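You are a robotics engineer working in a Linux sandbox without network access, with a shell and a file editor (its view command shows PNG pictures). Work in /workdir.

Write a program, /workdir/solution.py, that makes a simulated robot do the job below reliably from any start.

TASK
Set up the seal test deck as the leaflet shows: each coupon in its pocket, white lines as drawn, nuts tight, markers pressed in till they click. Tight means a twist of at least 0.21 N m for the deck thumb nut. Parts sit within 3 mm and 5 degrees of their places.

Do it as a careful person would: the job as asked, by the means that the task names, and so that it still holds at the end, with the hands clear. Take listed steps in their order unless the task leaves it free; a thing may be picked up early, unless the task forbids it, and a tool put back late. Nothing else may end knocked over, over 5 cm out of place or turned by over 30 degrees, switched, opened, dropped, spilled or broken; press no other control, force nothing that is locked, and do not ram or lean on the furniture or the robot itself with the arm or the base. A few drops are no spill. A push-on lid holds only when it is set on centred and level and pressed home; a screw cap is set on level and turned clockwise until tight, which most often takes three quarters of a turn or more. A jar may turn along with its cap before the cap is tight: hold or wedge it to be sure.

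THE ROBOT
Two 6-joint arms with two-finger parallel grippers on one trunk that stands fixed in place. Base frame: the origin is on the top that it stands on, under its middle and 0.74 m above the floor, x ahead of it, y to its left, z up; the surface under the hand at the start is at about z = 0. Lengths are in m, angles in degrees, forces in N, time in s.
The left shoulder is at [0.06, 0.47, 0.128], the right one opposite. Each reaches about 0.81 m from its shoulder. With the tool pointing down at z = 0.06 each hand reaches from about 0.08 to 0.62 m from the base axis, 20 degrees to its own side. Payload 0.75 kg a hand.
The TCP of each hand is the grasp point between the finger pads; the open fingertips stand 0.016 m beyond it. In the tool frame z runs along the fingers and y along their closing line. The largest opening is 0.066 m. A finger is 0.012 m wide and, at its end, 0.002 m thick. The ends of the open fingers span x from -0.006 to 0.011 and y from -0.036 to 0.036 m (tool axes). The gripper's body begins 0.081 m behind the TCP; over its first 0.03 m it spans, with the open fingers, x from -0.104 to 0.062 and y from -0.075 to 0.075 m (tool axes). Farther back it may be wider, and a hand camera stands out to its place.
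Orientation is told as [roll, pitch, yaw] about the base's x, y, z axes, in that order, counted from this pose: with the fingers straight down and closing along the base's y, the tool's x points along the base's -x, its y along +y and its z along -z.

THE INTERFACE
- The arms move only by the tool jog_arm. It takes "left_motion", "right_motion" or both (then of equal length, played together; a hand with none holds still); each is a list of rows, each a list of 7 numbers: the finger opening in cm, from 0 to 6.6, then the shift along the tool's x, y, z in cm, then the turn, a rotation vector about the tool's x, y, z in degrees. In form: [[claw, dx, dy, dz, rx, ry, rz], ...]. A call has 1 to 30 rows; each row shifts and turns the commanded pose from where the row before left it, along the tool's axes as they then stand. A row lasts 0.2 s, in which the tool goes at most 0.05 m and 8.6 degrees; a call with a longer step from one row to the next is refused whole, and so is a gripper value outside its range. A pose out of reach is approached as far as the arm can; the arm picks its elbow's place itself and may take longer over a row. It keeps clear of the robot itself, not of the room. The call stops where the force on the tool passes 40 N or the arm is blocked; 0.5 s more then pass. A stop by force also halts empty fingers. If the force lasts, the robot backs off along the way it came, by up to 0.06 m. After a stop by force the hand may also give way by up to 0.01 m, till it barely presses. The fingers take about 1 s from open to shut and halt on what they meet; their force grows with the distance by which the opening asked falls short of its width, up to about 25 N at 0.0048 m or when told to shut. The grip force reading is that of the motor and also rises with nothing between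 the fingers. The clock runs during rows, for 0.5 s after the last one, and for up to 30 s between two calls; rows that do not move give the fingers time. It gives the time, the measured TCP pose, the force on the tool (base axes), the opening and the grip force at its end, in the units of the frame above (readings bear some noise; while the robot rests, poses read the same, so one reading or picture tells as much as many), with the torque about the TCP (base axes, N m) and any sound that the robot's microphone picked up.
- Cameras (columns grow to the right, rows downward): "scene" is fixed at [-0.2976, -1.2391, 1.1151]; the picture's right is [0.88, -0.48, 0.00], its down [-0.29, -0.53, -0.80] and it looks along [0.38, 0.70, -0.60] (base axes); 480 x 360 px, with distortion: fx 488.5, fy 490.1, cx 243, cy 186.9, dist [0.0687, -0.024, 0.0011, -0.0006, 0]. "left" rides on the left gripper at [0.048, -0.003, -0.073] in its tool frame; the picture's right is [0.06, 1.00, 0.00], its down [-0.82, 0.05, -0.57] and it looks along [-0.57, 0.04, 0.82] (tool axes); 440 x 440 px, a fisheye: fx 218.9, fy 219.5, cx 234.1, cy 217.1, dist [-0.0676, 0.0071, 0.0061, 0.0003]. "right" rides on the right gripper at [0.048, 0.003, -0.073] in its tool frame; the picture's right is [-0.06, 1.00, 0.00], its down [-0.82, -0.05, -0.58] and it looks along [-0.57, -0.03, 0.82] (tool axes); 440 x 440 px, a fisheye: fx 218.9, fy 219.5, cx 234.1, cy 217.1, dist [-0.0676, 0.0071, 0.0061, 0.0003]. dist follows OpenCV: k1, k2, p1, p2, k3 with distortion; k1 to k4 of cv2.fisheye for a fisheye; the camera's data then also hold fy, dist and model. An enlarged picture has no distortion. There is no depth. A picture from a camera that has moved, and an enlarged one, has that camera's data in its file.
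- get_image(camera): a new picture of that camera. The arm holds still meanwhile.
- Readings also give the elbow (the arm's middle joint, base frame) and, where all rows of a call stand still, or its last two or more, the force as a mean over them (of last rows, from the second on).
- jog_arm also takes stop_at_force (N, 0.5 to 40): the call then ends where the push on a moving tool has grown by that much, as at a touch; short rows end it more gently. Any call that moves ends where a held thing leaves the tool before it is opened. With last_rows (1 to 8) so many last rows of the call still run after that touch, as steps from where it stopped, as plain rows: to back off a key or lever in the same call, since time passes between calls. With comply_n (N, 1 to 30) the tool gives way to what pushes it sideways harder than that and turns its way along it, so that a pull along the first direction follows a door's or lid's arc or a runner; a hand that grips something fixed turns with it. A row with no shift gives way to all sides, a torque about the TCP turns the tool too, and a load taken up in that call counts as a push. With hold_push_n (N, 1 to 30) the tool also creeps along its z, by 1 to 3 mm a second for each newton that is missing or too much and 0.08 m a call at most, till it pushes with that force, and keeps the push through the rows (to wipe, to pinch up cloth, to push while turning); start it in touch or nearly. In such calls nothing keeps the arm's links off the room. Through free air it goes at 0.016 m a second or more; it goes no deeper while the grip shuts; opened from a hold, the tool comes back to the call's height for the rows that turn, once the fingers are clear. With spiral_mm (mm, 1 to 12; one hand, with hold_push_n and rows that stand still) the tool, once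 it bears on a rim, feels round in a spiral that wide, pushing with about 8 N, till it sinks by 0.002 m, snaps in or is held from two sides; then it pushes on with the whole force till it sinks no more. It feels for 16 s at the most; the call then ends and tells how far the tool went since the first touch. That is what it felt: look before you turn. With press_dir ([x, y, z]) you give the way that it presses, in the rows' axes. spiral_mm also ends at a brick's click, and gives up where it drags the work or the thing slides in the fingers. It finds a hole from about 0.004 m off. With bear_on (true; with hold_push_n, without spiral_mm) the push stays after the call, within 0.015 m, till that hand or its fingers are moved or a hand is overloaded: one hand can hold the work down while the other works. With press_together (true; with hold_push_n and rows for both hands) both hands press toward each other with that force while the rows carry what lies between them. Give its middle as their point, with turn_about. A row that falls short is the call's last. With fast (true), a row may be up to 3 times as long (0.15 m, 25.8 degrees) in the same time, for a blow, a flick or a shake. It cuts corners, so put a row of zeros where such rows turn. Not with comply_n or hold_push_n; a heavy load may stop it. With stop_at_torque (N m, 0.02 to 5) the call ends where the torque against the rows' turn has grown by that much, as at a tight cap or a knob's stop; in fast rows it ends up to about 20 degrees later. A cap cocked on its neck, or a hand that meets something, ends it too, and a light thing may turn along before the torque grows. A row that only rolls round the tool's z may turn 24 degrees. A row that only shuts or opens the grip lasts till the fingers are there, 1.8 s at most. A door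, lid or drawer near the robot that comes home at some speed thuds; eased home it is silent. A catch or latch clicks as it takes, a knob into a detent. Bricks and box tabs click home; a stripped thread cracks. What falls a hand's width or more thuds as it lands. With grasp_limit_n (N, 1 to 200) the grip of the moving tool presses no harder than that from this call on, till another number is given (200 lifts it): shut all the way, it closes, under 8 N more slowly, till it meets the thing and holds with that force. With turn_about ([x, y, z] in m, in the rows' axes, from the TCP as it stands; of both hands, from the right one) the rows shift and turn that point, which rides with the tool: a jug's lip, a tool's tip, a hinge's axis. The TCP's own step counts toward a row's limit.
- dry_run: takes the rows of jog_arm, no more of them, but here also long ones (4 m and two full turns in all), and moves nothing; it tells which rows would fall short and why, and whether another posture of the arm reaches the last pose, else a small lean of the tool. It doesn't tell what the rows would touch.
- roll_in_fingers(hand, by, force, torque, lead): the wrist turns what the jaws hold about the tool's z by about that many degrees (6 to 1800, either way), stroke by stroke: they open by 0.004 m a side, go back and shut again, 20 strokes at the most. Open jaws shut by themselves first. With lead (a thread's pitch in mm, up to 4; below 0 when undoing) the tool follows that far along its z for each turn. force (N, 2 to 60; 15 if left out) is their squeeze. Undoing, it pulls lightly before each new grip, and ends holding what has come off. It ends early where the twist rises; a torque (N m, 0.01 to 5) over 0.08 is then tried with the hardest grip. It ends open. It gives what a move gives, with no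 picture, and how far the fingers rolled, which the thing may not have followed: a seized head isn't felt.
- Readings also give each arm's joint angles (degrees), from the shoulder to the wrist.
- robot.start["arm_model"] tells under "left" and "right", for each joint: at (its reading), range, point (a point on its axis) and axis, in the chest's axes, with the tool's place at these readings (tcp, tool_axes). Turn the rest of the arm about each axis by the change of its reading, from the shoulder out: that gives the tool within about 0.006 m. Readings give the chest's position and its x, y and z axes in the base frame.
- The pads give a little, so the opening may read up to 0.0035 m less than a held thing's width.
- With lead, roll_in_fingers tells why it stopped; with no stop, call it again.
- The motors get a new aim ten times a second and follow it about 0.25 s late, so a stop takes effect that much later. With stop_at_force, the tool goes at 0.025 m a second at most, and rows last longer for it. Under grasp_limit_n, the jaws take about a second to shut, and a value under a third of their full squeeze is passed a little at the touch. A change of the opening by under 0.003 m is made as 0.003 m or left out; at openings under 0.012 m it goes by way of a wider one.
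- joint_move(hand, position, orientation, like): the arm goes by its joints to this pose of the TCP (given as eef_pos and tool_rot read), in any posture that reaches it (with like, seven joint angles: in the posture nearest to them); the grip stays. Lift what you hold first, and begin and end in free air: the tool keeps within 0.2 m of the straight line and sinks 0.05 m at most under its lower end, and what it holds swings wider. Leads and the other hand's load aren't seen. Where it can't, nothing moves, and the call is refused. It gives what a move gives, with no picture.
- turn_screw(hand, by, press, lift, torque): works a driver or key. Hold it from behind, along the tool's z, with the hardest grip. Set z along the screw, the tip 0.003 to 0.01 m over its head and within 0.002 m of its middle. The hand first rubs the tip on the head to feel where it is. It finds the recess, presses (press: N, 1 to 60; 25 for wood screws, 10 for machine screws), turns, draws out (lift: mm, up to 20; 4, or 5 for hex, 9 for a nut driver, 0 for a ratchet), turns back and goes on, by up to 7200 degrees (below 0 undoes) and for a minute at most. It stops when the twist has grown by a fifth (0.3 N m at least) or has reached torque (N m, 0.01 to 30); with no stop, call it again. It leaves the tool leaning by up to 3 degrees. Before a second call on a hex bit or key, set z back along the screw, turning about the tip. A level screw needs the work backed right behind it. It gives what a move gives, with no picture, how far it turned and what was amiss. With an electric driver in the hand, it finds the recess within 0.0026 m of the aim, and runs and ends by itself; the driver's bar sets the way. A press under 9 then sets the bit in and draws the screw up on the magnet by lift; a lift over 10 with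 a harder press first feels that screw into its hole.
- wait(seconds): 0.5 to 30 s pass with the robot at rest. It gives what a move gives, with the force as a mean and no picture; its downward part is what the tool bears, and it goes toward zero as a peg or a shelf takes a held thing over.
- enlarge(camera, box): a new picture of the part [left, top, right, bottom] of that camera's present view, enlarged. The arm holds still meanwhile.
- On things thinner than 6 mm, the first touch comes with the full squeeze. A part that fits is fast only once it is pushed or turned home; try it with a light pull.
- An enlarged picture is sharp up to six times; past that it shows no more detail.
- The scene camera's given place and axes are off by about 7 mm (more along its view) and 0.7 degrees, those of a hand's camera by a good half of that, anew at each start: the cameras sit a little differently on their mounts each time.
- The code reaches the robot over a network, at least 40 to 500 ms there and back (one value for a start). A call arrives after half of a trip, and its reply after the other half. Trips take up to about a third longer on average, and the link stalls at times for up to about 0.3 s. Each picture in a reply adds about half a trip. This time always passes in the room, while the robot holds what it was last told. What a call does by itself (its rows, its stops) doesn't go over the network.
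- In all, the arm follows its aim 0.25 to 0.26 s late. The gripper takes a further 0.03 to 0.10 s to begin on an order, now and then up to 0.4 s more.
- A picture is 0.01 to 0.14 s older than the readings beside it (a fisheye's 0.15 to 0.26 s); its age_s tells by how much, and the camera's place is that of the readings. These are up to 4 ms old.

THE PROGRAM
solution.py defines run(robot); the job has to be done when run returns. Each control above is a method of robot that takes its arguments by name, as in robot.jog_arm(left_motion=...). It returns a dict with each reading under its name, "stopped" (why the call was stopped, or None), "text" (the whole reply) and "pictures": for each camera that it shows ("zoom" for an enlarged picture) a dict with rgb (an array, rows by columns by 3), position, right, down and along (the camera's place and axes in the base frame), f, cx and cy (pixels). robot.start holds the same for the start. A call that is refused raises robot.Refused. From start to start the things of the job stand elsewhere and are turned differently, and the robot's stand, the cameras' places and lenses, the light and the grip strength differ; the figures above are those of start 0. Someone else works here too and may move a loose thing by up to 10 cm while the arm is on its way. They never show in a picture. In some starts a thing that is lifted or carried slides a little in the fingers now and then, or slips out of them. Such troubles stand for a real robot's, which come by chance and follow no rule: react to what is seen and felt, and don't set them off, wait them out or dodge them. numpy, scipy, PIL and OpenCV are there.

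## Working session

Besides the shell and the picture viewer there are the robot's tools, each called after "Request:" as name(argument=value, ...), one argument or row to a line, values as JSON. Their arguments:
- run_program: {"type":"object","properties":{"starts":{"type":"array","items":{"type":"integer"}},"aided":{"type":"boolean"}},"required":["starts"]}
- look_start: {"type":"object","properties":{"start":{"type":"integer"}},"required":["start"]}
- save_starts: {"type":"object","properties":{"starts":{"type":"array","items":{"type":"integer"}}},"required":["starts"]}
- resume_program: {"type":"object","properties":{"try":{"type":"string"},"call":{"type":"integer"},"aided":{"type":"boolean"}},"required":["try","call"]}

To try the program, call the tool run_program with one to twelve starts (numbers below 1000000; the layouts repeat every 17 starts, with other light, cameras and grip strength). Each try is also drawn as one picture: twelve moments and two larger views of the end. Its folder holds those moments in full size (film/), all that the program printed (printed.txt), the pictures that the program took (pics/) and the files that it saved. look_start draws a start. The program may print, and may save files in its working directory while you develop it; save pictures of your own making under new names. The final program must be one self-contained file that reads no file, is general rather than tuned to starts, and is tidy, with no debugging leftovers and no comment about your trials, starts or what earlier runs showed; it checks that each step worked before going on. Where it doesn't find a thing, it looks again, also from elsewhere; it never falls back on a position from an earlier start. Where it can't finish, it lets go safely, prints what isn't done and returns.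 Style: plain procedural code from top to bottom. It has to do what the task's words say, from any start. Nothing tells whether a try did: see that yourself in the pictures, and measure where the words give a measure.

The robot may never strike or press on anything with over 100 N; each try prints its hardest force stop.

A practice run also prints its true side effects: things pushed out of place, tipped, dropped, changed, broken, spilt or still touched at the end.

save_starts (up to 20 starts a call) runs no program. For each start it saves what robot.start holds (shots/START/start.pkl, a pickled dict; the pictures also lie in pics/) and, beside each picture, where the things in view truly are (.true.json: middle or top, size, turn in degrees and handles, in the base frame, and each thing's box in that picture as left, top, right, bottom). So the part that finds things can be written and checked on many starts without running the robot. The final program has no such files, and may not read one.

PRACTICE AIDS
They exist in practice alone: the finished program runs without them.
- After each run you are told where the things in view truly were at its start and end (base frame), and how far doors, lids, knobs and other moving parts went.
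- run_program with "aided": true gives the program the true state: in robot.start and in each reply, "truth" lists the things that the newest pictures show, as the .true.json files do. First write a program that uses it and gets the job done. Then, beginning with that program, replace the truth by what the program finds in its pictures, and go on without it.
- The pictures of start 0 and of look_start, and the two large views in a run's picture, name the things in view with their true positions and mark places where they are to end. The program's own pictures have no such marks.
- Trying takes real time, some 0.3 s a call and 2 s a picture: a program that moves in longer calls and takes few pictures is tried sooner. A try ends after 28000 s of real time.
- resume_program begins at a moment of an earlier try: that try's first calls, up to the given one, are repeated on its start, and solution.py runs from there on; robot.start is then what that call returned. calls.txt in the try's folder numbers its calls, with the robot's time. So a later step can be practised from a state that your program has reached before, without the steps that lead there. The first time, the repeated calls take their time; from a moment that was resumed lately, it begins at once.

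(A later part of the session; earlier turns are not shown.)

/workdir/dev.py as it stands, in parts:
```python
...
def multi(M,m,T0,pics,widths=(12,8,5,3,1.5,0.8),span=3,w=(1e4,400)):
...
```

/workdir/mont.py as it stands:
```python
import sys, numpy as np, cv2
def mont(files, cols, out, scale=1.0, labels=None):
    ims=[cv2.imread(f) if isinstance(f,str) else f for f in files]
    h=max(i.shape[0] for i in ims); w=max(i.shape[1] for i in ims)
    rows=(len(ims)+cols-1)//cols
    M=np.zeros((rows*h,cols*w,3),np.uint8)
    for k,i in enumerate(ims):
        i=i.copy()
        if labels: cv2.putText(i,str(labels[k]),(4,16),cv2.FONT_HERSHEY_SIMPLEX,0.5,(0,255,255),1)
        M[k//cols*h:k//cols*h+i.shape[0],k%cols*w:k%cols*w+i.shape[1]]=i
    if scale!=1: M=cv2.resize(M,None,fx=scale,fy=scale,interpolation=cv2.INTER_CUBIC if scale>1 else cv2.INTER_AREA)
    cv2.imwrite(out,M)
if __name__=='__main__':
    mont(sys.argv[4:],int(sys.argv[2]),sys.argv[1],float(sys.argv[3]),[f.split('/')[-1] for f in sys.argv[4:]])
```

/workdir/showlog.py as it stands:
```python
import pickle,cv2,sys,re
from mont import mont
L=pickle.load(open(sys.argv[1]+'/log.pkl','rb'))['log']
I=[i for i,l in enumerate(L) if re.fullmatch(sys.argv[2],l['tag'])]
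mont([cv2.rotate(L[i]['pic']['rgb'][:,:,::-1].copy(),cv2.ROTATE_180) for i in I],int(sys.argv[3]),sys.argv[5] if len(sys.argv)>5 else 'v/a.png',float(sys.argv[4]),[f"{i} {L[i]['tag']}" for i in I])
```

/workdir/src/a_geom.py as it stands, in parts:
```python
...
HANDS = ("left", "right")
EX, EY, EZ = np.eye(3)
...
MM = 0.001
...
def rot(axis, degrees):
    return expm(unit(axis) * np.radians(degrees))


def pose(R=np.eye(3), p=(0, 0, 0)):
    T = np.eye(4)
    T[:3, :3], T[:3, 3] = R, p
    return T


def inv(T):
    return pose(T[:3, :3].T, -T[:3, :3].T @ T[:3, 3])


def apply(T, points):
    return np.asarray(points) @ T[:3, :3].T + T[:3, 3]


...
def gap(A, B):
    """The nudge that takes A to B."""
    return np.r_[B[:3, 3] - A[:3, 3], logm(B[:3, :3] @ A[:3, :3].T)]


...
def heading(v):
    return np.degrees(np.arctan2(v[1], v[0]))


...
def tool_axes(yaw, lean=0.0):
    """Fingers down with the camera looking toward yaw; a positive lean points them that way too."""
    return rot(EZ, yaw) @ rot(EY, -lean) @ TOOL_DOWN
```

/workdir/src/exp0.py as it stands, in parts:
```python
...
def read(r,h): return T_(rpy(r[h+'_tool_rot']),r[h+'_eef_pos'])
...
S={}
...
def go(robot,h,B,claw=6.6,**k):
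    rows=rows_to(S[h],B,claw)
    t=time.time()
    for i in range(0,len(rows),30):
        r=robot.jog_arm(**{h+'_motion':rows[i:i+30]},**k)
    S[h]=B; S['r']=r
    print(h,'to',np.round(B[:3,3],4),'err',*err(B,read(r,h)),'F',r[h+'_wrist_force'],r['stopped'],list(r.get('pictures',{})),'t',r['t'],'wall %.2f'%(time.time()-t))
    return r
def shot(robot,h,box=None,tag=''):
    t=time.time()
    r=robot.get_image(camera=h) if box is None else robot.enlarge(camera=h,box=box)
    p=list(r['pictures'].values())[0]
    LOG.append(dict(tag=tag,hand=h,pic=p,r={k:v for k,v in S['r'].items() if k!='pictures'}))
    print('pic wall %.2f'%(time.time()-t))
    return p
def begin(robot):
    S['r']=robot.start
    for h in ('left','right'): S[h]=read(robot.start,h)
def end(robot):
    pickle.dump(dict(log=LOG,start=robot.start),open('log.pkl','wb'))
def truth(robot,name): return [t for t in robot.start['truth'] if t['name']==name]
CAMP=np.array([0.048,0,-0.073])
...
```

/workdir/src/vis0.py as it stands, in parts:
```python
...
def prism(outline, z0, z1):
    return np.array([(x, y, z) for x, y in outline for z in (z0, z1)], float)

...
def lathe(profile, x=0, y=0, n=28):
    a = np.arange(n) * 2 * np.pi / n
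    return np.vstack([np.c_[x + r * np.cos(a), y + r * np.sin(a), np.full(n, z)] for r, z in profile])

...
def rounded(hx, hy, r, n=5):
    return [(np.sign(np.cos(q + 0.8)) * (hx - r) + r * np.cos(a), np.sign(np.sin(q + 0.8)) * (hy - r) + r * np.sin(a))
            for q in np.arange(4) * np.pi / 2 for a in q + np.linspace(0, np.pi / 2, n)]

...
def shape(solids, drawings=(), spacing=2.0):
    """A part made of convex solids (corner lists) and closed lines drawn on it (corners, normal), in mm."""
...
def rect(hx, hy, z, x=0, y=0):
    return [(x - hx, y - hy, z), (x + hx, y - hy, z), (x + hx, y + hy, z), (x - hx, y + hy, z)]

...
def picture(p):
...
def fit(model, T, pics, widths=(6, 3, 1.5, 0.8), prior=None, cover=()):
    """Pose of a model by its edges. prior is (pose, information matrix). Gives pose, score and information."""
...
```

View /workdir/v/a.png

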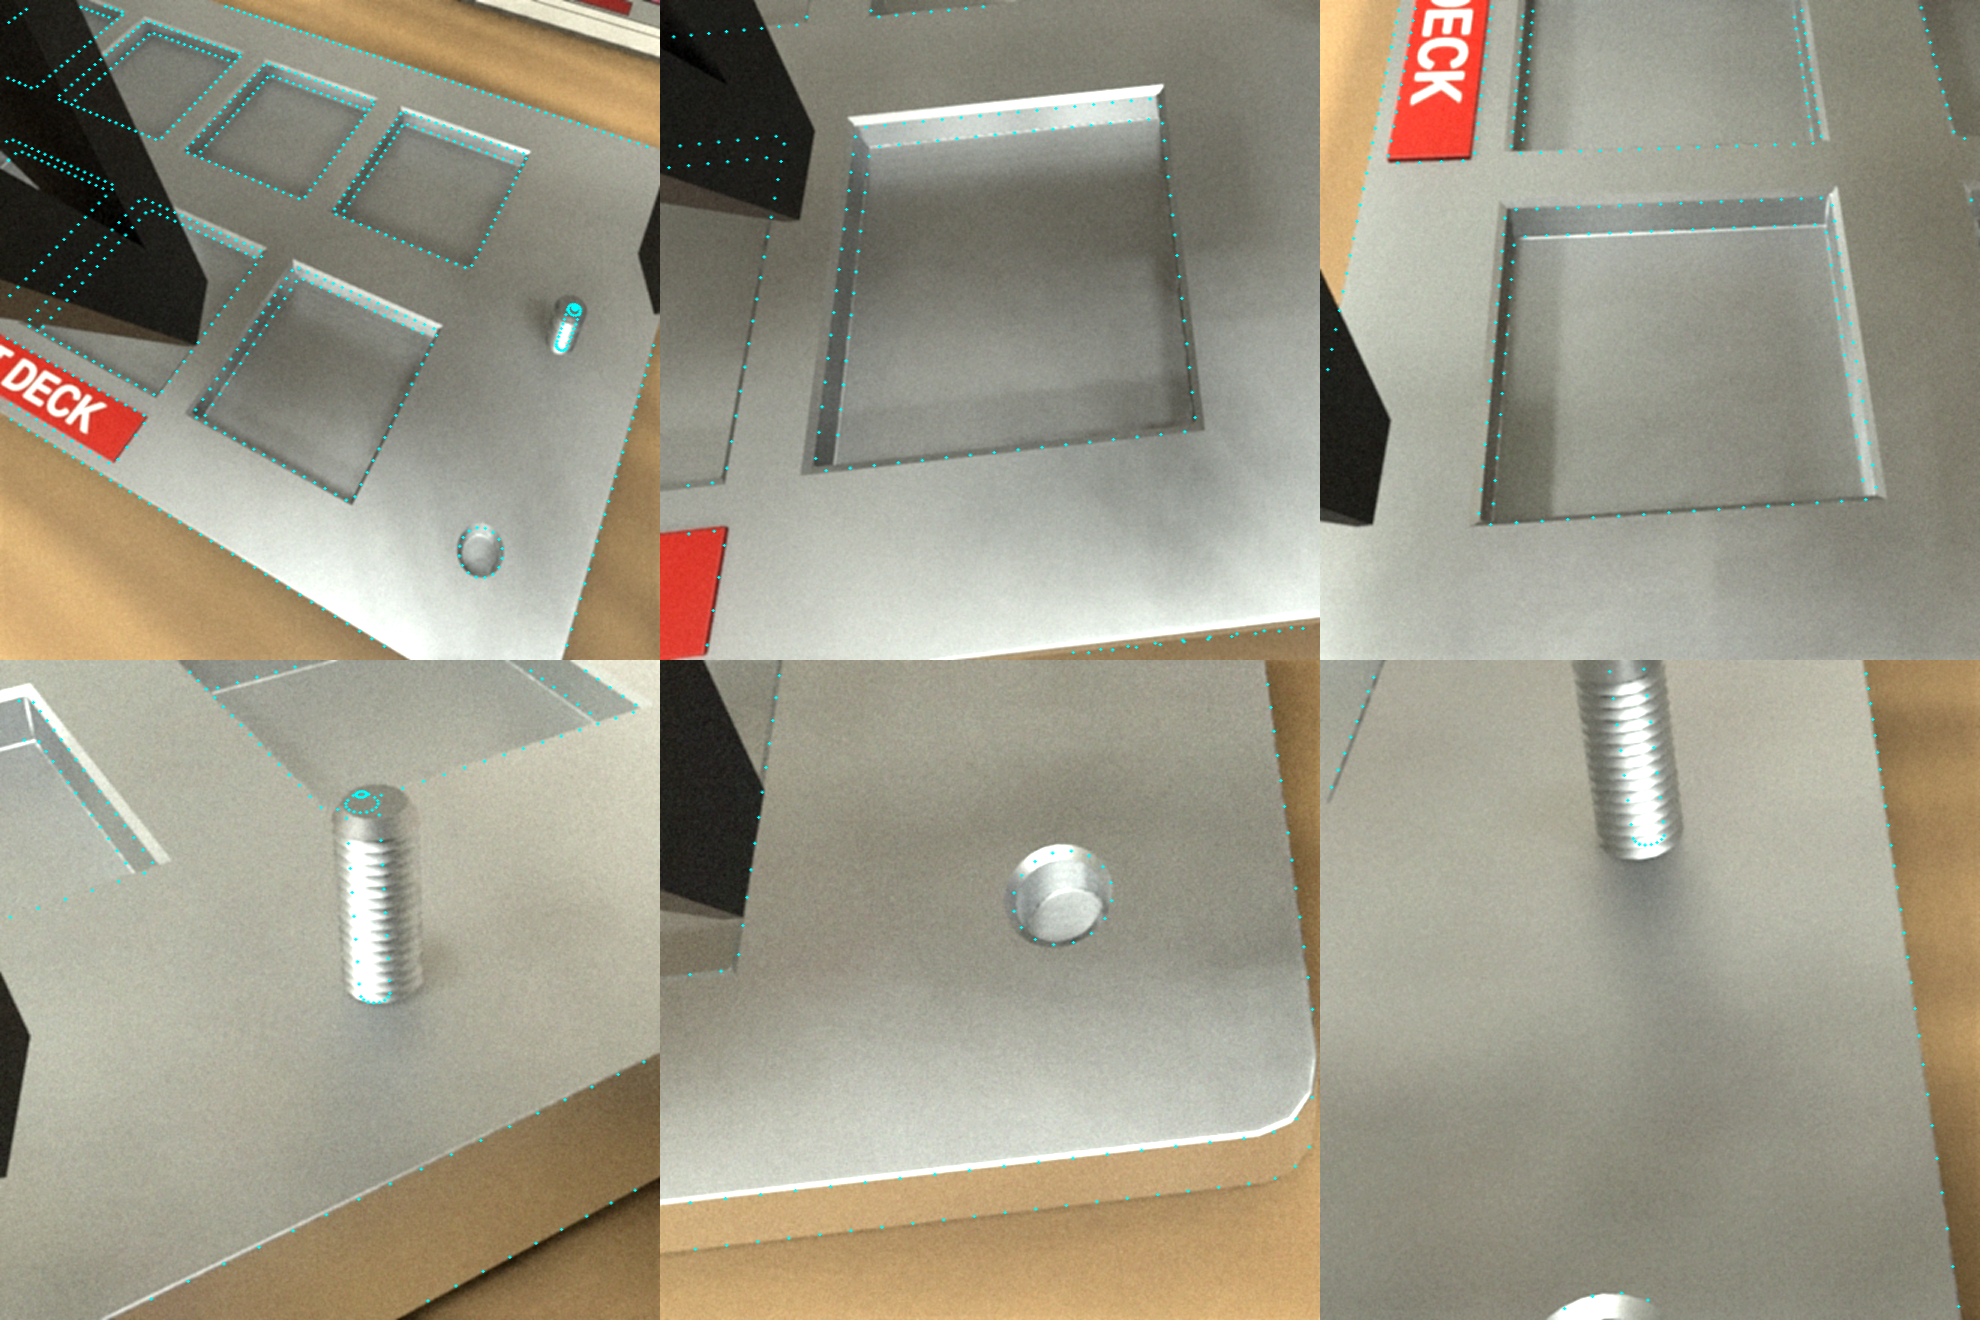

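```bash
cd /workdir; cat > src/kin0.py <<'EOF'
from a_geom import *
UPPER, FORE, HANDLEN, CROOK = 0.30594, 0.3, 0.1997, 11.31
FLANGE = np.array([[0.0, 0, 1], [0, 1, 0], [-1, 0, 0]])
SH = dict(left=np.array([0.06, 0.47, 0.128]), right=np.array([0.06, -0.47, 0.128]))
def fk(hand, q):
    R = rot(EZ, q[0]) @ rot(EY, q[1]); p = SH[hand] + R @ rot(EY, CROOK) @ EZ * UPPER
    R = R @ rot(EY, q[2] - 90); p = p + R[:, 0] * FORE
    R = R @ rot(EX, q[3]) @ rot(EY, q[4]) @ rot(EX, q[5])
    return pose(R @ FLANGE, p + R[:, 0] * HANDLEN)
def ik(hand, T):
    w = T[:3, 3] - T[:3, 2] * HANDLEN - SH[hand]
    d = np.linalg.norm(w)
    c = (d * d - UPPER ** 2 - FORE ** 2) / (2 * UPPER * FORE)
    if abs(c) > 1: return None
    bend = np.degrees(np.arccos(c))
    q1 = heading(w)
    q2 = np.degrees(np.arctan2(np.hypot(w[0], w[1]), w[2]) - np.arctan2(FORE * np.sin(np.radians(bend)), UPPER + FORE * c)) - CROOK
    q3 = bend + CROOK
    W = (rot(EZ, q1) @ rot(EY, q2 + q3 - 90)).T @ T[:3, :3] @ FLANGE.T
    return np.r_[q1, q2, q3, np.degrees([np.arctan2(W[1, 0], -W[2, 0]), np.arccos(np.clip(W[0, 0], -1, 1)), np.arctan2(W[0, 1], W[0, 2])])]
def joints(r, hand):
    s = -1 if hand == 'left' else 1
    return np.delete(r[hand + '_joint angles'], 2) * [s, 1, 1, s, 1, s]
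EOF
cat > t3.py <<'EOF'
from dev import *
from kin0 import *
from exp0 import read
L=pickle.load(open('runs/005_start0/log.pkl','rb'))['log']
for l in L[::12]:
    h=l['hand'];T=read(l['r'],h); q=joints(l['r'],h)
    print(h,q,ik(h,T)-q,gap(T,fk(h,q))*[1000,1000,1000,57,57,57])
for i in range(0,17,3):
    s=pickle.load(open(f'shots/{i}/start.pkl','rb')); print(s['chest position'],s['arm_model']['left']['point'][1],s['arm_model']['right']['point'][1],{h:[round(s['pictures'][h][k],1) for k in ('f','fy','cx','cy')] for h in HANDS})
    for h in HANDS:
        p=s['pictures'][h]; C=inv(read(s,h))@pose(np.c_[p['right'],p['down'],p['along']],p['position']); print('  ',C[:3,3],C[:3,0],C[:3,2],p['dist'])
EOF
python3 t3.py
cat > build.py <<'EOF'
import sys,re
out=[]
for f in sys.argv[2:]:
    t=open('/workdir/src/'+f+'.py').read()
    out.append(re.sub(r'^from (a_geom|vis0|kin0|exp0|[a-z]_\w+) import \*\n','',t,flags=re.M).strip('\n')+'\n')
open('/workdir/'+sys.argv[1],'w').write('\n\n'.join(out))
EOF
sed -i 's/^    S\[h\]=B; S\[.r.\]=r$/    S[h]=B if "out of reach" not in r["text"] and not r["stopped"] else read(r,h); S["r"]=r/; s/^    print(h,.to.,.*$/    LOG2.append(dict(hand=h,cmd=B,r={k:v for k,v in r.items() if k!="truth"}))/; s/^    print(.pic wall.*$//; s/^LOG=\[\]/LOG=[];LOG2=[]/; s/dict(log=LOG,/dict(log=LOG,moves=LOG2,/' src/exp0.py
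cat > src/run1.py <<'EOF'
def ok(h,T):
    q=ik(h,T)
    return q is not None and 35<q[2]<135 and 15<q[4]<120 and abs(q[5])<160 and abs(q[3])<100 and q[1]<65
def run(robot):
    begin(robot)
    D=np.array(truth(robot,'deck plate')[0]['centre'])
    rng=np.random.default_rng(1)
    park=dict(left=pose(tool_axes(-30),[0.33,0.40,0.2]),right=pose(tool_axes(30),[0.33,-0.40,0.2]))
    for h in HANDS: go(robot,h,park[h])
    for h in HANDS:
        s=1 if h=='left' else -1
        P=[]
        while len(P)<22:
            yaw=-s*rng.uniform(-100,150); lean=rng.uniform(-30,30)
            R=tool_axes(yaw,lean); a=np.radians(25); u=np.array([-np.sin(a),0,np.cos(a)])
            p=np.array([D[0]-0.02,D[1]+s*rng.uniform(0,0.12),0.018])-R@(CAMP+u*rng.uniform(0.16,0.3))
            T=pose(R,p)
            body=apply(T,[[x,y,z] for x in (-.104,.07) for y in (-.075,.075) for z in (-.081,-0.2)])
            if ok(h,T) and p[2]>0.085 and body[:,2].min()>0.1 and (body[:,0]-0.5-0.5*body[:,2]).max()<0 and p[0]>0.2: P.append((yaw,T))
        P.sort(key=lambda x:-s*x[0])
        last=-s*30
        for k,(yaw,T) in enumerate(P):
            if abs(yaw-last)>100: go(robot,h,pose(tool_axes((yaw+last)/2),[0.33,s*0.2,0.2]))
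            go(robot,h,T); shot(robot,h,tag='deck'); last=yaw
            if k%2==0: shot(robot,h,[140,70,330,260],tag='deckz')
        go(robot,h,pose(tool_axes((last-s*30)/2),[0.33,s*0.3,0.2]))
        go(robot,h,park[h])
        shot(robot,h,tag='fing'); shot(robot,h,[130,110,340,320],tag='fingz')
    if abs(D[0]-0.38)<0.001:
        go(robot,'right',pose(tool_axes(90,50),[0.27,-0.10,0.17]))
        for yaw,claw in ((0,6.6),(-45,6.6),(-90,6.6),(-90,3.4),(-135,6.6),(90-40,6.6),(90,6.6),(90,0)):
            if yaw==50: go(robot,'left',pose(tool_axes(-40),[0.27,0.12,0.12]))
            go(robot,'left',pose(tool_axes(yaw),[0.27,0.12,0.12]),claw); S['r']=robot.wait(seconds=1)
            shot(robot,'right',tag='grip'); shot(robot,'right',[150,150,320,320],tag='gripz')
    end(robot)
EOF
python3 build.py solution.py a_geom kin0 exp0 run1
```

```text
right [ 55.   46.9  16.6   5.6 119.6  57.6] [ 0.0152 -0.2548  0.4486 -0.0167 -0.2414  0.0346] [ 0.163   0.0114 -0.2353 -0.0318  0.0301  0.0475]
right [ 56.9   9.5 115.7 -34.6  44.6  79.8] [ 0.0764 -0.0494  0.0247 -0.1059  0.055   0.1482] [ 0.2506 -0.0678 -0.3269  0.0046  0.0774  0.0188]
right [ 37.6 -10.6 125.5  -1.9  62.2 -13. ] [-0.0499 -0.1411  0.1159  0.0763 -0.1374  0.0137] [ 0.1069  0.0908 -0.1504 -0.1555  0.0849  0.0912]
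right [ 48.3 -21.6 136.1  -2.6  63.1  17.7] [ 0.0356 -0.1325  0.1419 -0.0096 -0.1267  0.1111] [ 0.2907  0.1459  0.1534 -0.0894  0.0816  0.0657]
left [-30.   -3.4 115.9  -0.4  67.3  10.2] [ 0.0311 -0.0702  0.108  -0.0834 -0.0636 -0.0817] [ 0.355  -0.0965  0.1295  0.079  -0.0166 -0.1444]
left [ -2.7 -18.3 131.5  -1.   66.8  42.1] [ 0.0368 -0.1029  0.1748 -0.0762 -0.1263 -0.0333] [ 0.5042  0.0643  0.4092  0.0712  0.0502 -0.1017]
left [-76.5 -19.9 146.8  29.7  34.5 -58.1] [-0.0844 -0.0804  0.1125  0.1403 -0.0418 -0.3237] [ 0.2831 -0.2721  0.0954  0.0964  0.0046 -0.1016]
left [-12.   20.2  77.4   0.6  86.5 -41.6] [-0.0023 -0.0651  0.0748  0.0699 -0.0417  0.0052] [ 0.1405 -0.2604 -0.1262 -0.0604  0.0453  0.0171]
[-0.0001, 0.0001, 0.1279] [0.06, 0.47, 0.0] [0.06, -0.47, 0.0] {'left': [218.9, 219.5, 234.1, 217.1], 'right': [218.9, 219.5, 234.1, 217.1]}
   [ 0.0484 -0.003  -0.0733] [0.0602 0.9982 0.0003] [-0.5744  0.0344  0.8178] [-0.0676  0.0071  0.0061  0.0003]
   [ 0.048   0.003  -0.0732] [-0.0594  0.9983  0.0018] [-0.5755 -0.0356  0.817 ] [-0.0676  0.0071  0.0061  0.0003]
[0.0, 0.0001, 0.1279] [0.06, 0.47, 0.0] [0.06, -0.47, 0.0] {'left': [218.9, 219.5, 234.1, 217.1], 'right': [218.9, 219.5, 234.1, 217.1]}
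   [ 0.0486 -0.0038 -0.0733] [0.0597 0.9982 0.0012] [-0.5748  0.0334  0.8176] [-0.0676  0.0071  0.0061  0.0003]
   [ 0.048   0.0026 -0.0731] [-0.06    0.9983  0.0006] [-0.5745 -0.0349  0.8178] [-0.0676  0.0071  0.0061  0.0003]
[0.0001, -0.0002, 0.1279] [0.06, 0.47, 0.0] [0.06, -0.47, 0.0] {'left': [218.9, 219.5, 234.1, 217.1], 'right': [218.9, 219.5, 234.1, 217.1]}
   [ 0.0483 -0.0026 -0.0732] [ 0.06    0.9981 -0.0018] [-0.5726  0.0359  0.8191] [-0.0676  0.0071  0.0061  0.0003]
   [ 0.0479  0.0029 -0.073 ] [-0.0586  0.9983 -0.0016] [-0.5738 -0.0323  0.8184] [-0.0676  0.0071  0.0061  0.0003]
[-0.0, -0.0, 0.1281] [0.06, 0.47, 0.0] [0.06, -0.47, 0.0] {'left': [218.9, 219.5, 234.1, 217.1], 'right': [218.9, 219.5, 234.1, 217.1]}
   [ 0.047  -0.0029 -0.0734] [ 0.0613  0.9982 -0.0003] [-0.5735  0.0354  0.8185] [-0.0676  0.0071  0.0061  0.0003]
   [ 0.0473  0.0025 -0.0733] [-0.0572  0.9983 -0.0003] [-0.5736 -0.0327  0.8185] [-0.0676  0.0071  0.0061  0.0003]
[0.0002, 0.0002, 0.1281] [0.06, 0.47, 0.0] [0.06, -0.47, 0.0] {'left': [218.9, 219.5, 234.1, 217.1], 'right': [218.9, 219.5, 234.1, 217.1]}
   [ 0.0479 -0.0025 -0.0732] [ 0.0599  0.9982 -0.0002] [-0.5744  0.0346  0.8177] [-0.0676  0.0071  0.0061  0.0003]
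   [ 0.0477  0.0033 -0.073 ] [-0.0603  0.9982 -0.0006] [-0.5742 -0.0342  0.818 ] [-0.0676  0.0071  0.0061  0.0003]
[0.0, -0.0002, 0.1282] [0.06, 0.47, 0.0] [0.06, -0.47, 0.0] {'left': [218.9, 219.5, 234.1, 217.1], 'right': [218.9, 219.5, 234.1, 217.1]}
   [ 0.0475 -0.0019 -0.0737] [0.0598 0.9982 0.0004] [-0.5737  0.0339  0.8183] [-0.0676  0.0071  0.0061  0.0003]
   [ 0.0476  0.003  -0.0732] [-0.059   0.9983  0.001 ] [-0.5738 -0.0348  0.8184] [-0.0676  0.0071  0.0061  0.0003]
```

Request:
run_program(
  starts=[0,8,10],
  aided=true,
)

```text
start 0: the program ran to its end; ended at 159 s after 156 calls; force stops 0; side effects: none; picture: runs/006_start0/film.png
truly, at the start (base frame, m): deck plate middle [0.38, -0.016, 0.021], turned -87.0 degrees; ramp coupon middle [0.318, 0.436, 0.025], turned -94.0 degrees; dome coupon middle [0.365, -0.339, 0.026], turned -90.0 degrees; barrel coupon middle [0.36, 0.289, 0.027], turned -90.0 degrees; step coupon middle [0.382, -0.252, 0.027], turned 75.0 degrees; groove coupon middle [0.3, -0.257, 0.026], turned 101.0 degrees; flat coupon middle [0.439, 0.325, 0.023], turned -32.0 degrees; ridge coupon middle [0.228, -0.269, 0.027], turned 170.0 degrees; cone coupon middle [0.291, 0.198, 0.027], turned 152.0 degrees; clamp bar middle [0.356, -0.414, 0.043], turned 0.0 degrees; deck thumb nut middle [0.551, 0.285, 0.014], turned 168.0 degrees; tracking marker middle [0.248, 0.367, 0.016], turned -156.0 degrees; deck thumb nut middle [0.187, 0.185, 0.014], turned -32.0 degrees; tracking marker middle [0.478, 0.386, 0.016], turned -50.0 degrees; coupon board middle [0.37, 0.299, 0.011], turned -90.0 degrees; deck leaflet middle [0.618, -0.002, 0.133], turned -88.0 degrees
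truly, at the end (base frame, m): deck plate middle [0.38, -0.016, 0.021], turned -87.0 degrees; ramp coupon middle [0.318, 0.436, 0.025], turned -94.0 degrees; dome coupon middle [0.365, -0.339, 0.026], turned -90.0 degrees; barrel coupon middle [0.36, 0.289, 0.027], turned -90.0 degrees; step coupon middle [0.382, -0.252, 0.027], turned 75.0 degrees; groove coupon middle [0.3, -0.257, 0.026], turned 101.0 degrees; flat coupon middle [0.439, 0.325, 0.023], turned -32.0 degrees; ridge coupon middle [0.228, -0.269, 0.027], turned 170.0 degrees; cone coupon middle [0.291, 0.198, 0.027], turned 152.0 degrees; clamp bar middle [0.356, -0.414, 0.043], turned 0.0 degrees; deck thumb nut middle [0.551, 0.285, 0.014], turned 168.0 degrees; tracking marker middle [0.248, 0.367, 0.016], turned -156.0 degrees; deck thumb nut middle [0.187, 0.185, 0.014], turned -32.0 degrees; tracking marker middle [0.478, 0.386, 0.016], turned -50.0 degrees; coupon board middle [0.37, 0.299, 0.011], turned -90.0 degrees; clamp board middle [0.355, -0.329, 0.008], turned -90.0 degrees

start 8: the program ran to its end; ended at 123 s after 122 calls; force stops 0; side effects: none; picture: runs/006_start8/film.png
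truly, at the start (base frame, m): deck plate middle [0.41, -0.016, 0.021], turned -89.0 degrees; ramp coupon middle [0.632, 0.285, 0.02], turned 133.0 degrees; dome coupon middle [0.362, -0.34, 0.026], turned -87.0 degrees; barrel coupon middle [0.36, 0.289, 0.027], turned -90.0 degrees; step coupon middle [0.437, -0.257, 0.027], turned -132.0 degrees; groove coupon middle [0.194, -0.27, 0.022], turned -29.0 degrees; flat coupon middle [0.327, 0.366, 0.023], turned -62.0 degrees; ridge coupon middle [0.454, -0.331, 0.027], turned -16.0 degrees; cone coupon middle [0.438, 0.36, 0.027], turned 153.0 degrees; clamp bar middle [0.355, -0.415, 0.043], turned 3.0 degrees; deck thumb nut middle [0.164, 0.365, 0.014], turned 70.0 degrees; tracking marker middle [0.562, 0.405, 0.011], turned -9.0 degrees; deck thumb nut middle [0.203, 0.202, 0.014], turned -55.0 degrees; tracking marker middle [0.25, 0.366, 0.016], turned 179.0 degrees; coupon board middle [0.37, 0.299, 0.011], turned -90.0 degrees; deck leaflet middle [0.614, 0.002, 0.133], turned -90.0 degrees
truly, at the end (base frame, m): deck plate middle [0.41, -0.016, 0.021], turned -89.0 degrees; ramp coupon middle [0.632, 0.285, 0.02], turned 133.0 degrees; dome coupon middle [0.362, -0.34, 0.026], turned -87.0 degrees; barrel coupon middle [0.36, 0.289, 0.027], turned -90.0 degrees; step coupon middle [0.437, -0.257, 0.027], turned -132.0 degrees; groove coupon middle [0.194, -0.27, 0.022], turned -29.0 degrees; flat coupon middle [0.327, 0.366, 0.023], turned -62.0 degrees; ridge coupon middle [0.454, -0.331, 0.027], turned -16.0 degrees; cone coupon middle [0.438, 0.36, 0.027], turned 153.0 degrees; clamp bar middle [0.355, -0.415, 0.043], turned 3.0 degrees; deck thumb nut middle [0.164, 0.365, 0.014], turned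 70.0 degrees; tracking marker middle [0.562, 0.405, 0.011], turned -9.0 degrees; deck thumb nut middle [0.203, 0.202, 0.014], turned -55.0 degrees; tracking marker middle [0.25, 0.366, 0.016], turned 179.0 degrees; clamp board middle [0.351, -0.33, 0.008], turned -87.0 degrees; yellow hose plug middle [0.343, 0.486, 0.015], turned 176.0 degrees

start 10: the program ran to its end; ended at 130 s after 122 calls; force stops 0; side effects: none; picture: runs/006_start10/film.png
truly, at the start (base frame, m): deck plate middle [0.39, 0.088, 0.021], turned -90.0 degrees; ramp coupon middle [0.243, 0.366, 0.028], turned 177.0 degrees; dome coupon middle [0.38, -0.234, 0.026], turned -90.0 degrees; barrel coupon middle [0.36, 0.389, 0.027], turned -90.0 degrees; step coupon middle [0.373, -0.148, 0.027], turned -45.0 degrees; groove coupon middle [0.207, -0.203, 0.018], turned -32.0 degrees; flat coupon middle [0.26, 0.256, 0.019], turned -9.0 degrees; ridge coupon middle [0.457, -0.14, 0.027], turned -115.0 degrees; cone coupon middle [0.479, 0.385, 0.027], turned -11.0 degrees; clamp bar middle [0.266, -0.36, 0.031], turned -180.0 degrees; deck thumb nut middle [0.402, 0.534, 0.014], turned -177.0 degrees; tracking marker middle [0.358, 0.464, 0.016], turned -131.0 degrees; deck thumb nut middle [0.587, 0.457, 0.014], turned 154.0 degrees; tracking marker middle [0.208, 0.266, 0.008], turned 91.0 degrees; teal t-shirt middle [0.353, -0.487, 0.036], its own corners (two of the hem, then the upper outer ends) [[0.357, -0.567, 0.005], [0.349, -0.494, 0.005], [0.451, -0.438, 0.005], [0.276, -0.542, 0.005]], the middle of its top edge [0.376, -0.403, 0.009], 20% lying open; soft goods tote middle [0.362, -0.49, 0.045], turned -90.0 degrees
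truly, at the end (base frame, m): deck plate middle [0.39, 0.088, 0.021], turned -90.0 degrees; ramp coupon middle [0.243, 0.366, 0.028], turned 177.0 degrees; dome coupon middle [0.38, -0.234, 0.026], turned -90.0 degrees; barrel coupon middle [0.36, 0.389, 0.027], turned -90.0 degrees; step coupon middle [0.373, -0.148, 0.027], turned -45.0 degrees; groove coupon middle [0.207, -0.203, 0.018], turned -32.0 degrees; flat coupon middle [0.26, 0.256, 0.019], turned -9.0 degrees; ridge coupon middle [0.457, -0.14, 0.027], turned -115.0 degrees; cone coupon middle [0.479, 0.385, 0.027], turned -11.0 degrees; clamp bar middle [0.266, -0.36, 0.031], turned -180.0 degrees; deck thumb nut middle [0.402, 0.534, 0.014], turned -177.0 degrees; tracking marker middle [0.358, 0.464, 0.016], turned -131.0 degrees; deck thumb nut middle [0.587, 0.457, 0.014], turned 154.0 degrees; tracking marker middle [0.208, 0.266, 0.008], turned 91.0 degrees; teal t-shirt middle [0.353, -0.487, 0.036], its own corners (two of the hem, then the upper outer ends) [[0.357, -0.567, 0.005], [0.349, -0.494, 0.005], [0.451, -0.438, 0.005], [0.276, -0.542, 0.005]], the middle of its top edge [0.376, -0.403, 0.009], 20% lying open; coupon board middle [0.37, 0.399, 0.011], turned -90.0 degrees
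```

```bash
cd /workdir; ls -l --time-style=full-iso runs/*/log.pkl; python3 showlog.py runs/006_start0 'gripz' 4 1.1
```

```text
-rw-r--r-- 1 agent agent  4013772 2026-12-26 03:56:55.012585206 +0000 runs/004_start0/log.pkl
-rw-r--r-- 1 agent agent 56531959 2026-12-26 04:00:20.212592706 +0000 runs/005_start0/log.pkl
-rw-r--r-- 1 agent agent 51960115 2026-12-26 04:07:30.308608426 +0000 runs/006_start0/log.pkl
-rw-r--r-- 1 agent agent 42609102 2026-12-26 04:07:07.940607608 +0000 runs/006_start10/log.pkl
-rw-r--r-- 1 agent agent 42604923 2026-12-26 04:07:01.440607371 +0000 runs/006_start8/log.pkl
```

View /workdir/v/a.png

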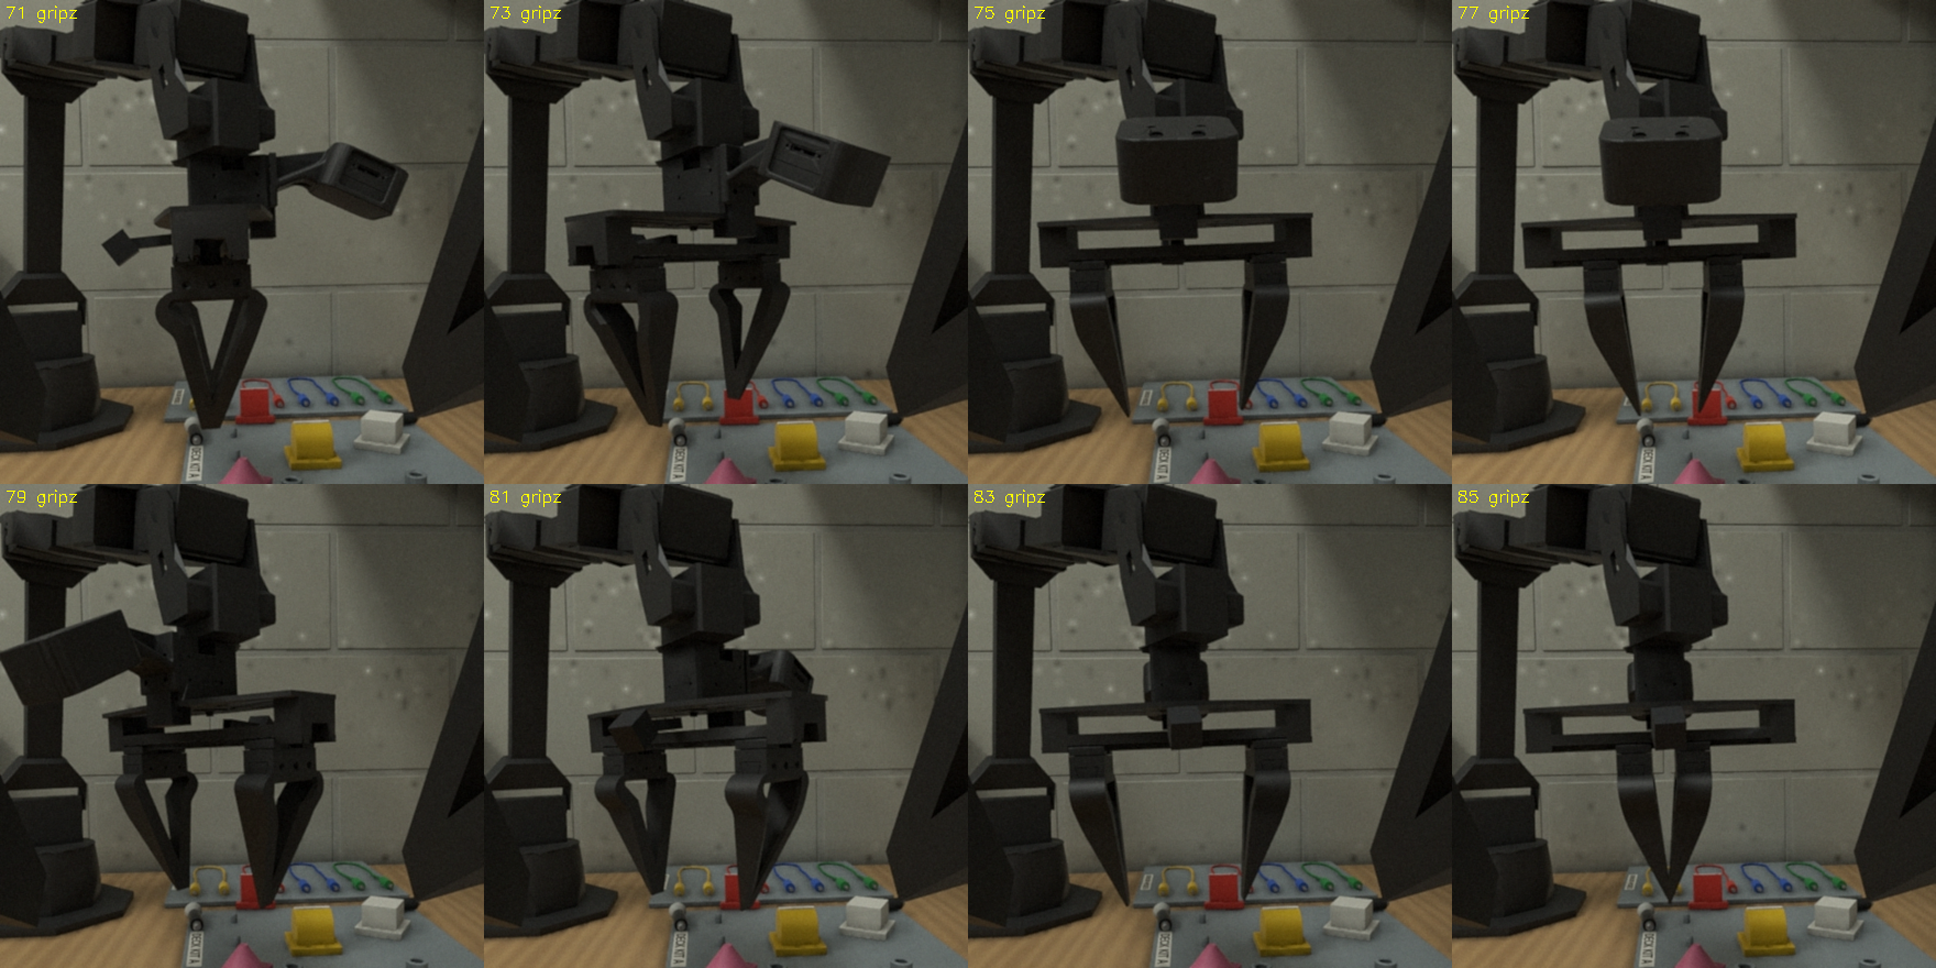

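```bash
cd /workdir; cat > mdl.py <<'EOF'
from dev import *
import vis0 as M
from vis0 import *
def deck(top=18,px=34,py=58,ph=23.4,ch=1.2,dep=7,sy=142,hx=54,hy=142,hr=4.5,hc=1.0,lx=-69,lw=6.25,ll=54,cr=8,ex=78,ey=165,sh=41,sr=4,ec=0.3):
    dr=[(rect(lw,ll,top+0.3,lx),EZ)]
    for x in (-px,px):
        for y in np.array([-1.5,-.5,.5,1.5])*py:
            dr+=[(rect(ph+ch,ph+ch,top,x,y),EZ),(rect(ph,ph,top-ch,x,y),EZ),(rect(ph,ph,top-dep,x,y),EZ)]
    for s in (1,-1): dr+=[(lathe([(hr+hc,top)],s*hx,s*hy,16),EZ),(lathe([(hr,top-hc)],s*hx,s*hy,16),EZ)]
    m=shape([prism(rounded(ex,ey,cr),0,top-ec)]+[lathe([(sr,top),(sr,sh-1),(sr-1,sh)],0,s*sy,16) for s in (1,-1)],dr,3.0)
    m['planes']=m['planes'][1:]
    def mouths(P,eye):
        Q=(P+(eye-P)*((top*MM-P[:,2])/(eye[2]-P[:,2]))[:,None])/MM
        inp=(np.abs(np.abs(Q[:,0])-px)<ph+ch)&(np.abs(Q[:,1]%py-py/2)<ph+ch)&(np.abs(Q[:,1])<2*py)
        return (P[:,2]>(top-0.5)*MM)|(P[:,2]<0.001)|inp|(np.abs(P[:,1])>0.125)
    m['mouths']=mouths
    return m
def darkmask(pic):
    g=cv2.GaussianBlur(pic['rgb'].max(2),(0,0),1.5)
    d=cv2.morphologyEx((g<48).astype(np.uint8),cv2.MORPH_OPEN,np.ones((7,7)))
    pic['free'][cv2.dilate(d,np.ones((7,7)))>0]=0
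    return pic
EOF
cat > t4.py <<'EOF'
from mdl import *
from kin0 import *
m=deck(); out={}
for st,(x,y,yaw) in {0:(0.38,-0.016,3),8:(0.41,-0.016,1),10:(0.39,0.088,0)}.items():
    L=pickle.load(open(f'runs/006_start{st}/log.pkl','rb'))['log']
    T0=pose(rot(EZ,yaw),[x,y,0]); R=[]
    for i,l in enumerate(L):
        if l['tag']!='deck': continue
        pic=darkmask(picture(l['pic']))
        T,s,H=multi(M,m,T0,[pic],(8,5,3,1.5,0.8),span=3,w=(2e3,100))
        T,s,H=fit(m,T,[pic],(1.5,0.8,0.8))
        Ctrue=T0@inv(T)@pic['T']
        R.append(dict(i=i,hand=l['hand'],T=T,s=s,H=H,C=pic['T'],Ct=Ctrue,q=joints(l['r'],l['hand']),r=l['r']))
        if st==0: print(l['hand'][0],i,round(s,2),np.round(gap(pic['T'],Ctrue)*[1000,1000,1000,57.3,57.3,57.3],1),R[-1]['q'])
    out[st]=(T0,R)
pickle.dump(out,open('cal.pkl','wb'))
EOF
time python3 t4.py
```

```text
l 0 0.61 [-2.5  2.6 -7.1 -0.  -1.1  0.9] [ -57.    43.8   47.3    1.1   90.7 -146.8]
l 2 0.58 [-1.   3.5 -7.  -0.1 -0.5  0.9] [ -57.1   45.4   39.3   -4.5   92.4 -124.6]
l 3 0.58 [ 1.5  1.5 -4.6 -0.3 -0.7  0.4] [ -65.    35.    66.6   15.7   82.5 -103.6]
l 5 0.57 [ 3.8 -4.6 -9.2  2.1  0.3  1. ] [-40.2  38.7  43.6 -28.5 105.6 -78.1]
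l 6 0.61 [ 2.7 -0.7 -6.8  0.7 -0.5  0.8] [-53.9  27.5  68.3  -4.3  86.2 -75.4]
l 8 0.51 [ 2.   0.4 -4.3 -0.1 -0.5  0.6] [-71.6  34.5  60.1  17.2  85.4 -89.9]
l 9 0.61 [ 0.9 -0.8 -8.7  1.1 -1.1  0.9] [-50.9  34.1  61.7  -8.9  90.2 -57.2]
l 11 0.59 [ 3.7 -2.9 -6.3  1.1 -0.1  0.8] [-55.2  30.   62.9  -4.3  90.2 -60.7]
l 12 0.55 [ 4.9 -2.4 -3.9 -0.5 -0.4  0.1] [-76.3   4.3 103.6  23.9  56.7 -59.2]
l 14 0.55 [ 4.  -3.6 -6.7  0.2 -0.9  0.6] [-53.1  -4.1 107.6  -0.9  60.9   2.8]
l 15 0.61 [ 2.4 -4.5 -4.5  0.4 -0.7  0.4] [-51.8   7.3 107.5  -4.5  44.5  11. ]
l 17 0.6 [ 2.8 -4.  -6.4  0.8 -1.2  0.8] [-51.2  18.9  75.1   0.7  90.1  12.2]
l 18 0.58 [ 1.6 -3.3 -7.6  1.  -1.2  0.8] [-53.4  40.9  49.4   2.7 105.   11.9]
l 20 0.59 [ 3.4 -3.6 -3.3  0.8 -0.6  0.6] [-39.2 -11.9 121.3 -15.8  50.   37.1]
l 21 0.58 [-1.8 -5.4 -4.7  1.1 -1.   0.8] [-38.8  18.8  91.3 -28.6  60.1  74.4]
l 23 0.62 [-0.2 -5.2 -6.1  0.4 -1.6  0.7] [-55.5  37.1  55.9   6.5  93.8  47. ]
l 24 0.6 [-1.  -4.3 -7.2  0.3 -2.   0.6] [-60.7  45.2  45.6  19.4 107.1  49.3]
l 26 0.58 [-1.4 -6.1 -5.1  1.  -1.8  1. ] [-48.2  27.1  61.3  -0.1  92.2  61.2]
l 27 0.59 [-1.5 -4.3 -4.7  1.4 -1.   0.9] [-31.9  18.4  89.3 -22.7  71.5  88.9]
l 29 0.6 [-2.5 -5.4 -6.   0.5 -1.9  0.6] [-54.   33.8  66.2   4.2  81.8  69.2]
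l 30 0.59 [-4.3 -5.1 -4.6  1.  -1.8  0.9] [-42.7  35.1  61.1 -12.9  86.   98.5]
l 32 0.57 [-2.6 -4.8 -5.8 -0.  -1.6  0.6] [-62.   42.6  50.   15.2  88.8  86.6]
r 35 0.52 [-4.4 -8.  -1.3  2.6  1.3  1.8] [ 50.2  25.   74.    0.5  80.5 145.9]
r 37 0.53 [-2.7 -5.2 -0.9  1.8  0.7  1.1] [ 46.3  16.2  89.1   7.5  66.1 139.3]
r 38 0.5 [-4.8 -9.1 -1.5  2.6  1.3  2. ] [ 56.8  39.7  52.6   0.6  86.9 137.6]
r 40 0.53 [-2.4 -8.1 -2.   0.8  3.2  2. ] [ 70.6  40.8  56.7 -25.   96.9 120.8]
r 41 0.5 [ 6.1 -5.7 -2.7  2.1  1.5  1.7] [52.9 33.6 52.6 10.7 95.6 82.9]
r 43 0.46 [ 2.  -7.8 -1.4  0.6  3.1  2.7] [ 76.2  39.9  46.5 -20.5  97.7 100. ]
r 44 0.47 [ 3.8 -6.1 -1.   0.8  2.   1.6] [ 70.7  31.5  65.6 -16.3  81.4  82.6]
r 46 0.48 [ 6.9 -4.4 -0.4  1.4  2.   1.6] [58.2 34.3 59.7  0.8 86.2 65.4]
r 47 0.45 [ 2.8 -4.5 -0.6 -0.1  2.7  1.4] [ 76.3  13.   96.9 -27.5  67.8  89.2]
r 49 0.53 [ 6.3 -4.2 -3.4  2.4  1.3  1.8] [55.2 38.9 51.5  5.4 94.8 43.6]
r 50 0.43 [ 5.3 -1.9 -1.5  1.4  1.6  1.8] [ 66.5   4.   99.4 -11.6  63.9  44.1]
r 52 0.5 [ 7.6 -1.5 -6.4  2.7  1.5  2.3] [ 53.4  32.5  43.6   5.  113.8  24.6]
r 53 0.51 [ 8.3 -1.7 -5.3  3.3  1.9  1.7] [ 46.1  34.8  54.3   6.  110.2  15.7]
r 55 0.47 [ 4.8 -0.9 -1.4  1.7  1.2  1.3] [ 59.6   0.5 106.6  -7.4  57.9  27.7]
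r 56 0.53 [ 6.8 -2.4 -5.2  2.9  1.3  1.8] [50.5 17.9 75.9  1.4 92.2  9.9]
r 58 0.48 [ 5.8 -0.9 -1.   1.7  0.5  0.8] [ 52.   -1.4 116.   -2.   45.4   7.1]
r 59 0.48 [5.5 0.3 1.4 1.3 0.4 0.6] [ 52.1  -7.7 123.3  -1.5  39.3   3.8]
r 61 0.5 [ 5.9  1.9 -4.9  2.5  1.5  1.9] [53.3 27.7 62.9 -0.3 95.7 -6.6]
r 62 0.51 [ 5.8  5.5 -5.2  2.2  1.6  2.3] [ 52.1  25.4  59.   -1.6  99.  -35.3]
r 64 0.46 [-0.2  4.1 -3.1  2.9 -0.   1.1] [ 38.7  14.5  84.    6.7  80.  -74.5]
r 65 0.45 [ 1.7  6.3 -0.2  2.2 -0.1  1. ] [ 38.7  18.7  86.3  14.8  71.2 -80.8]
r 67 0.46 [-4.4  2.6 -2.2  4.  -0.6  1. ] [  30.7   29.4   61.5   16.    95.  -111.2]
real	1m20.361s
user	1m18.228s
sys	0m0.683s
```

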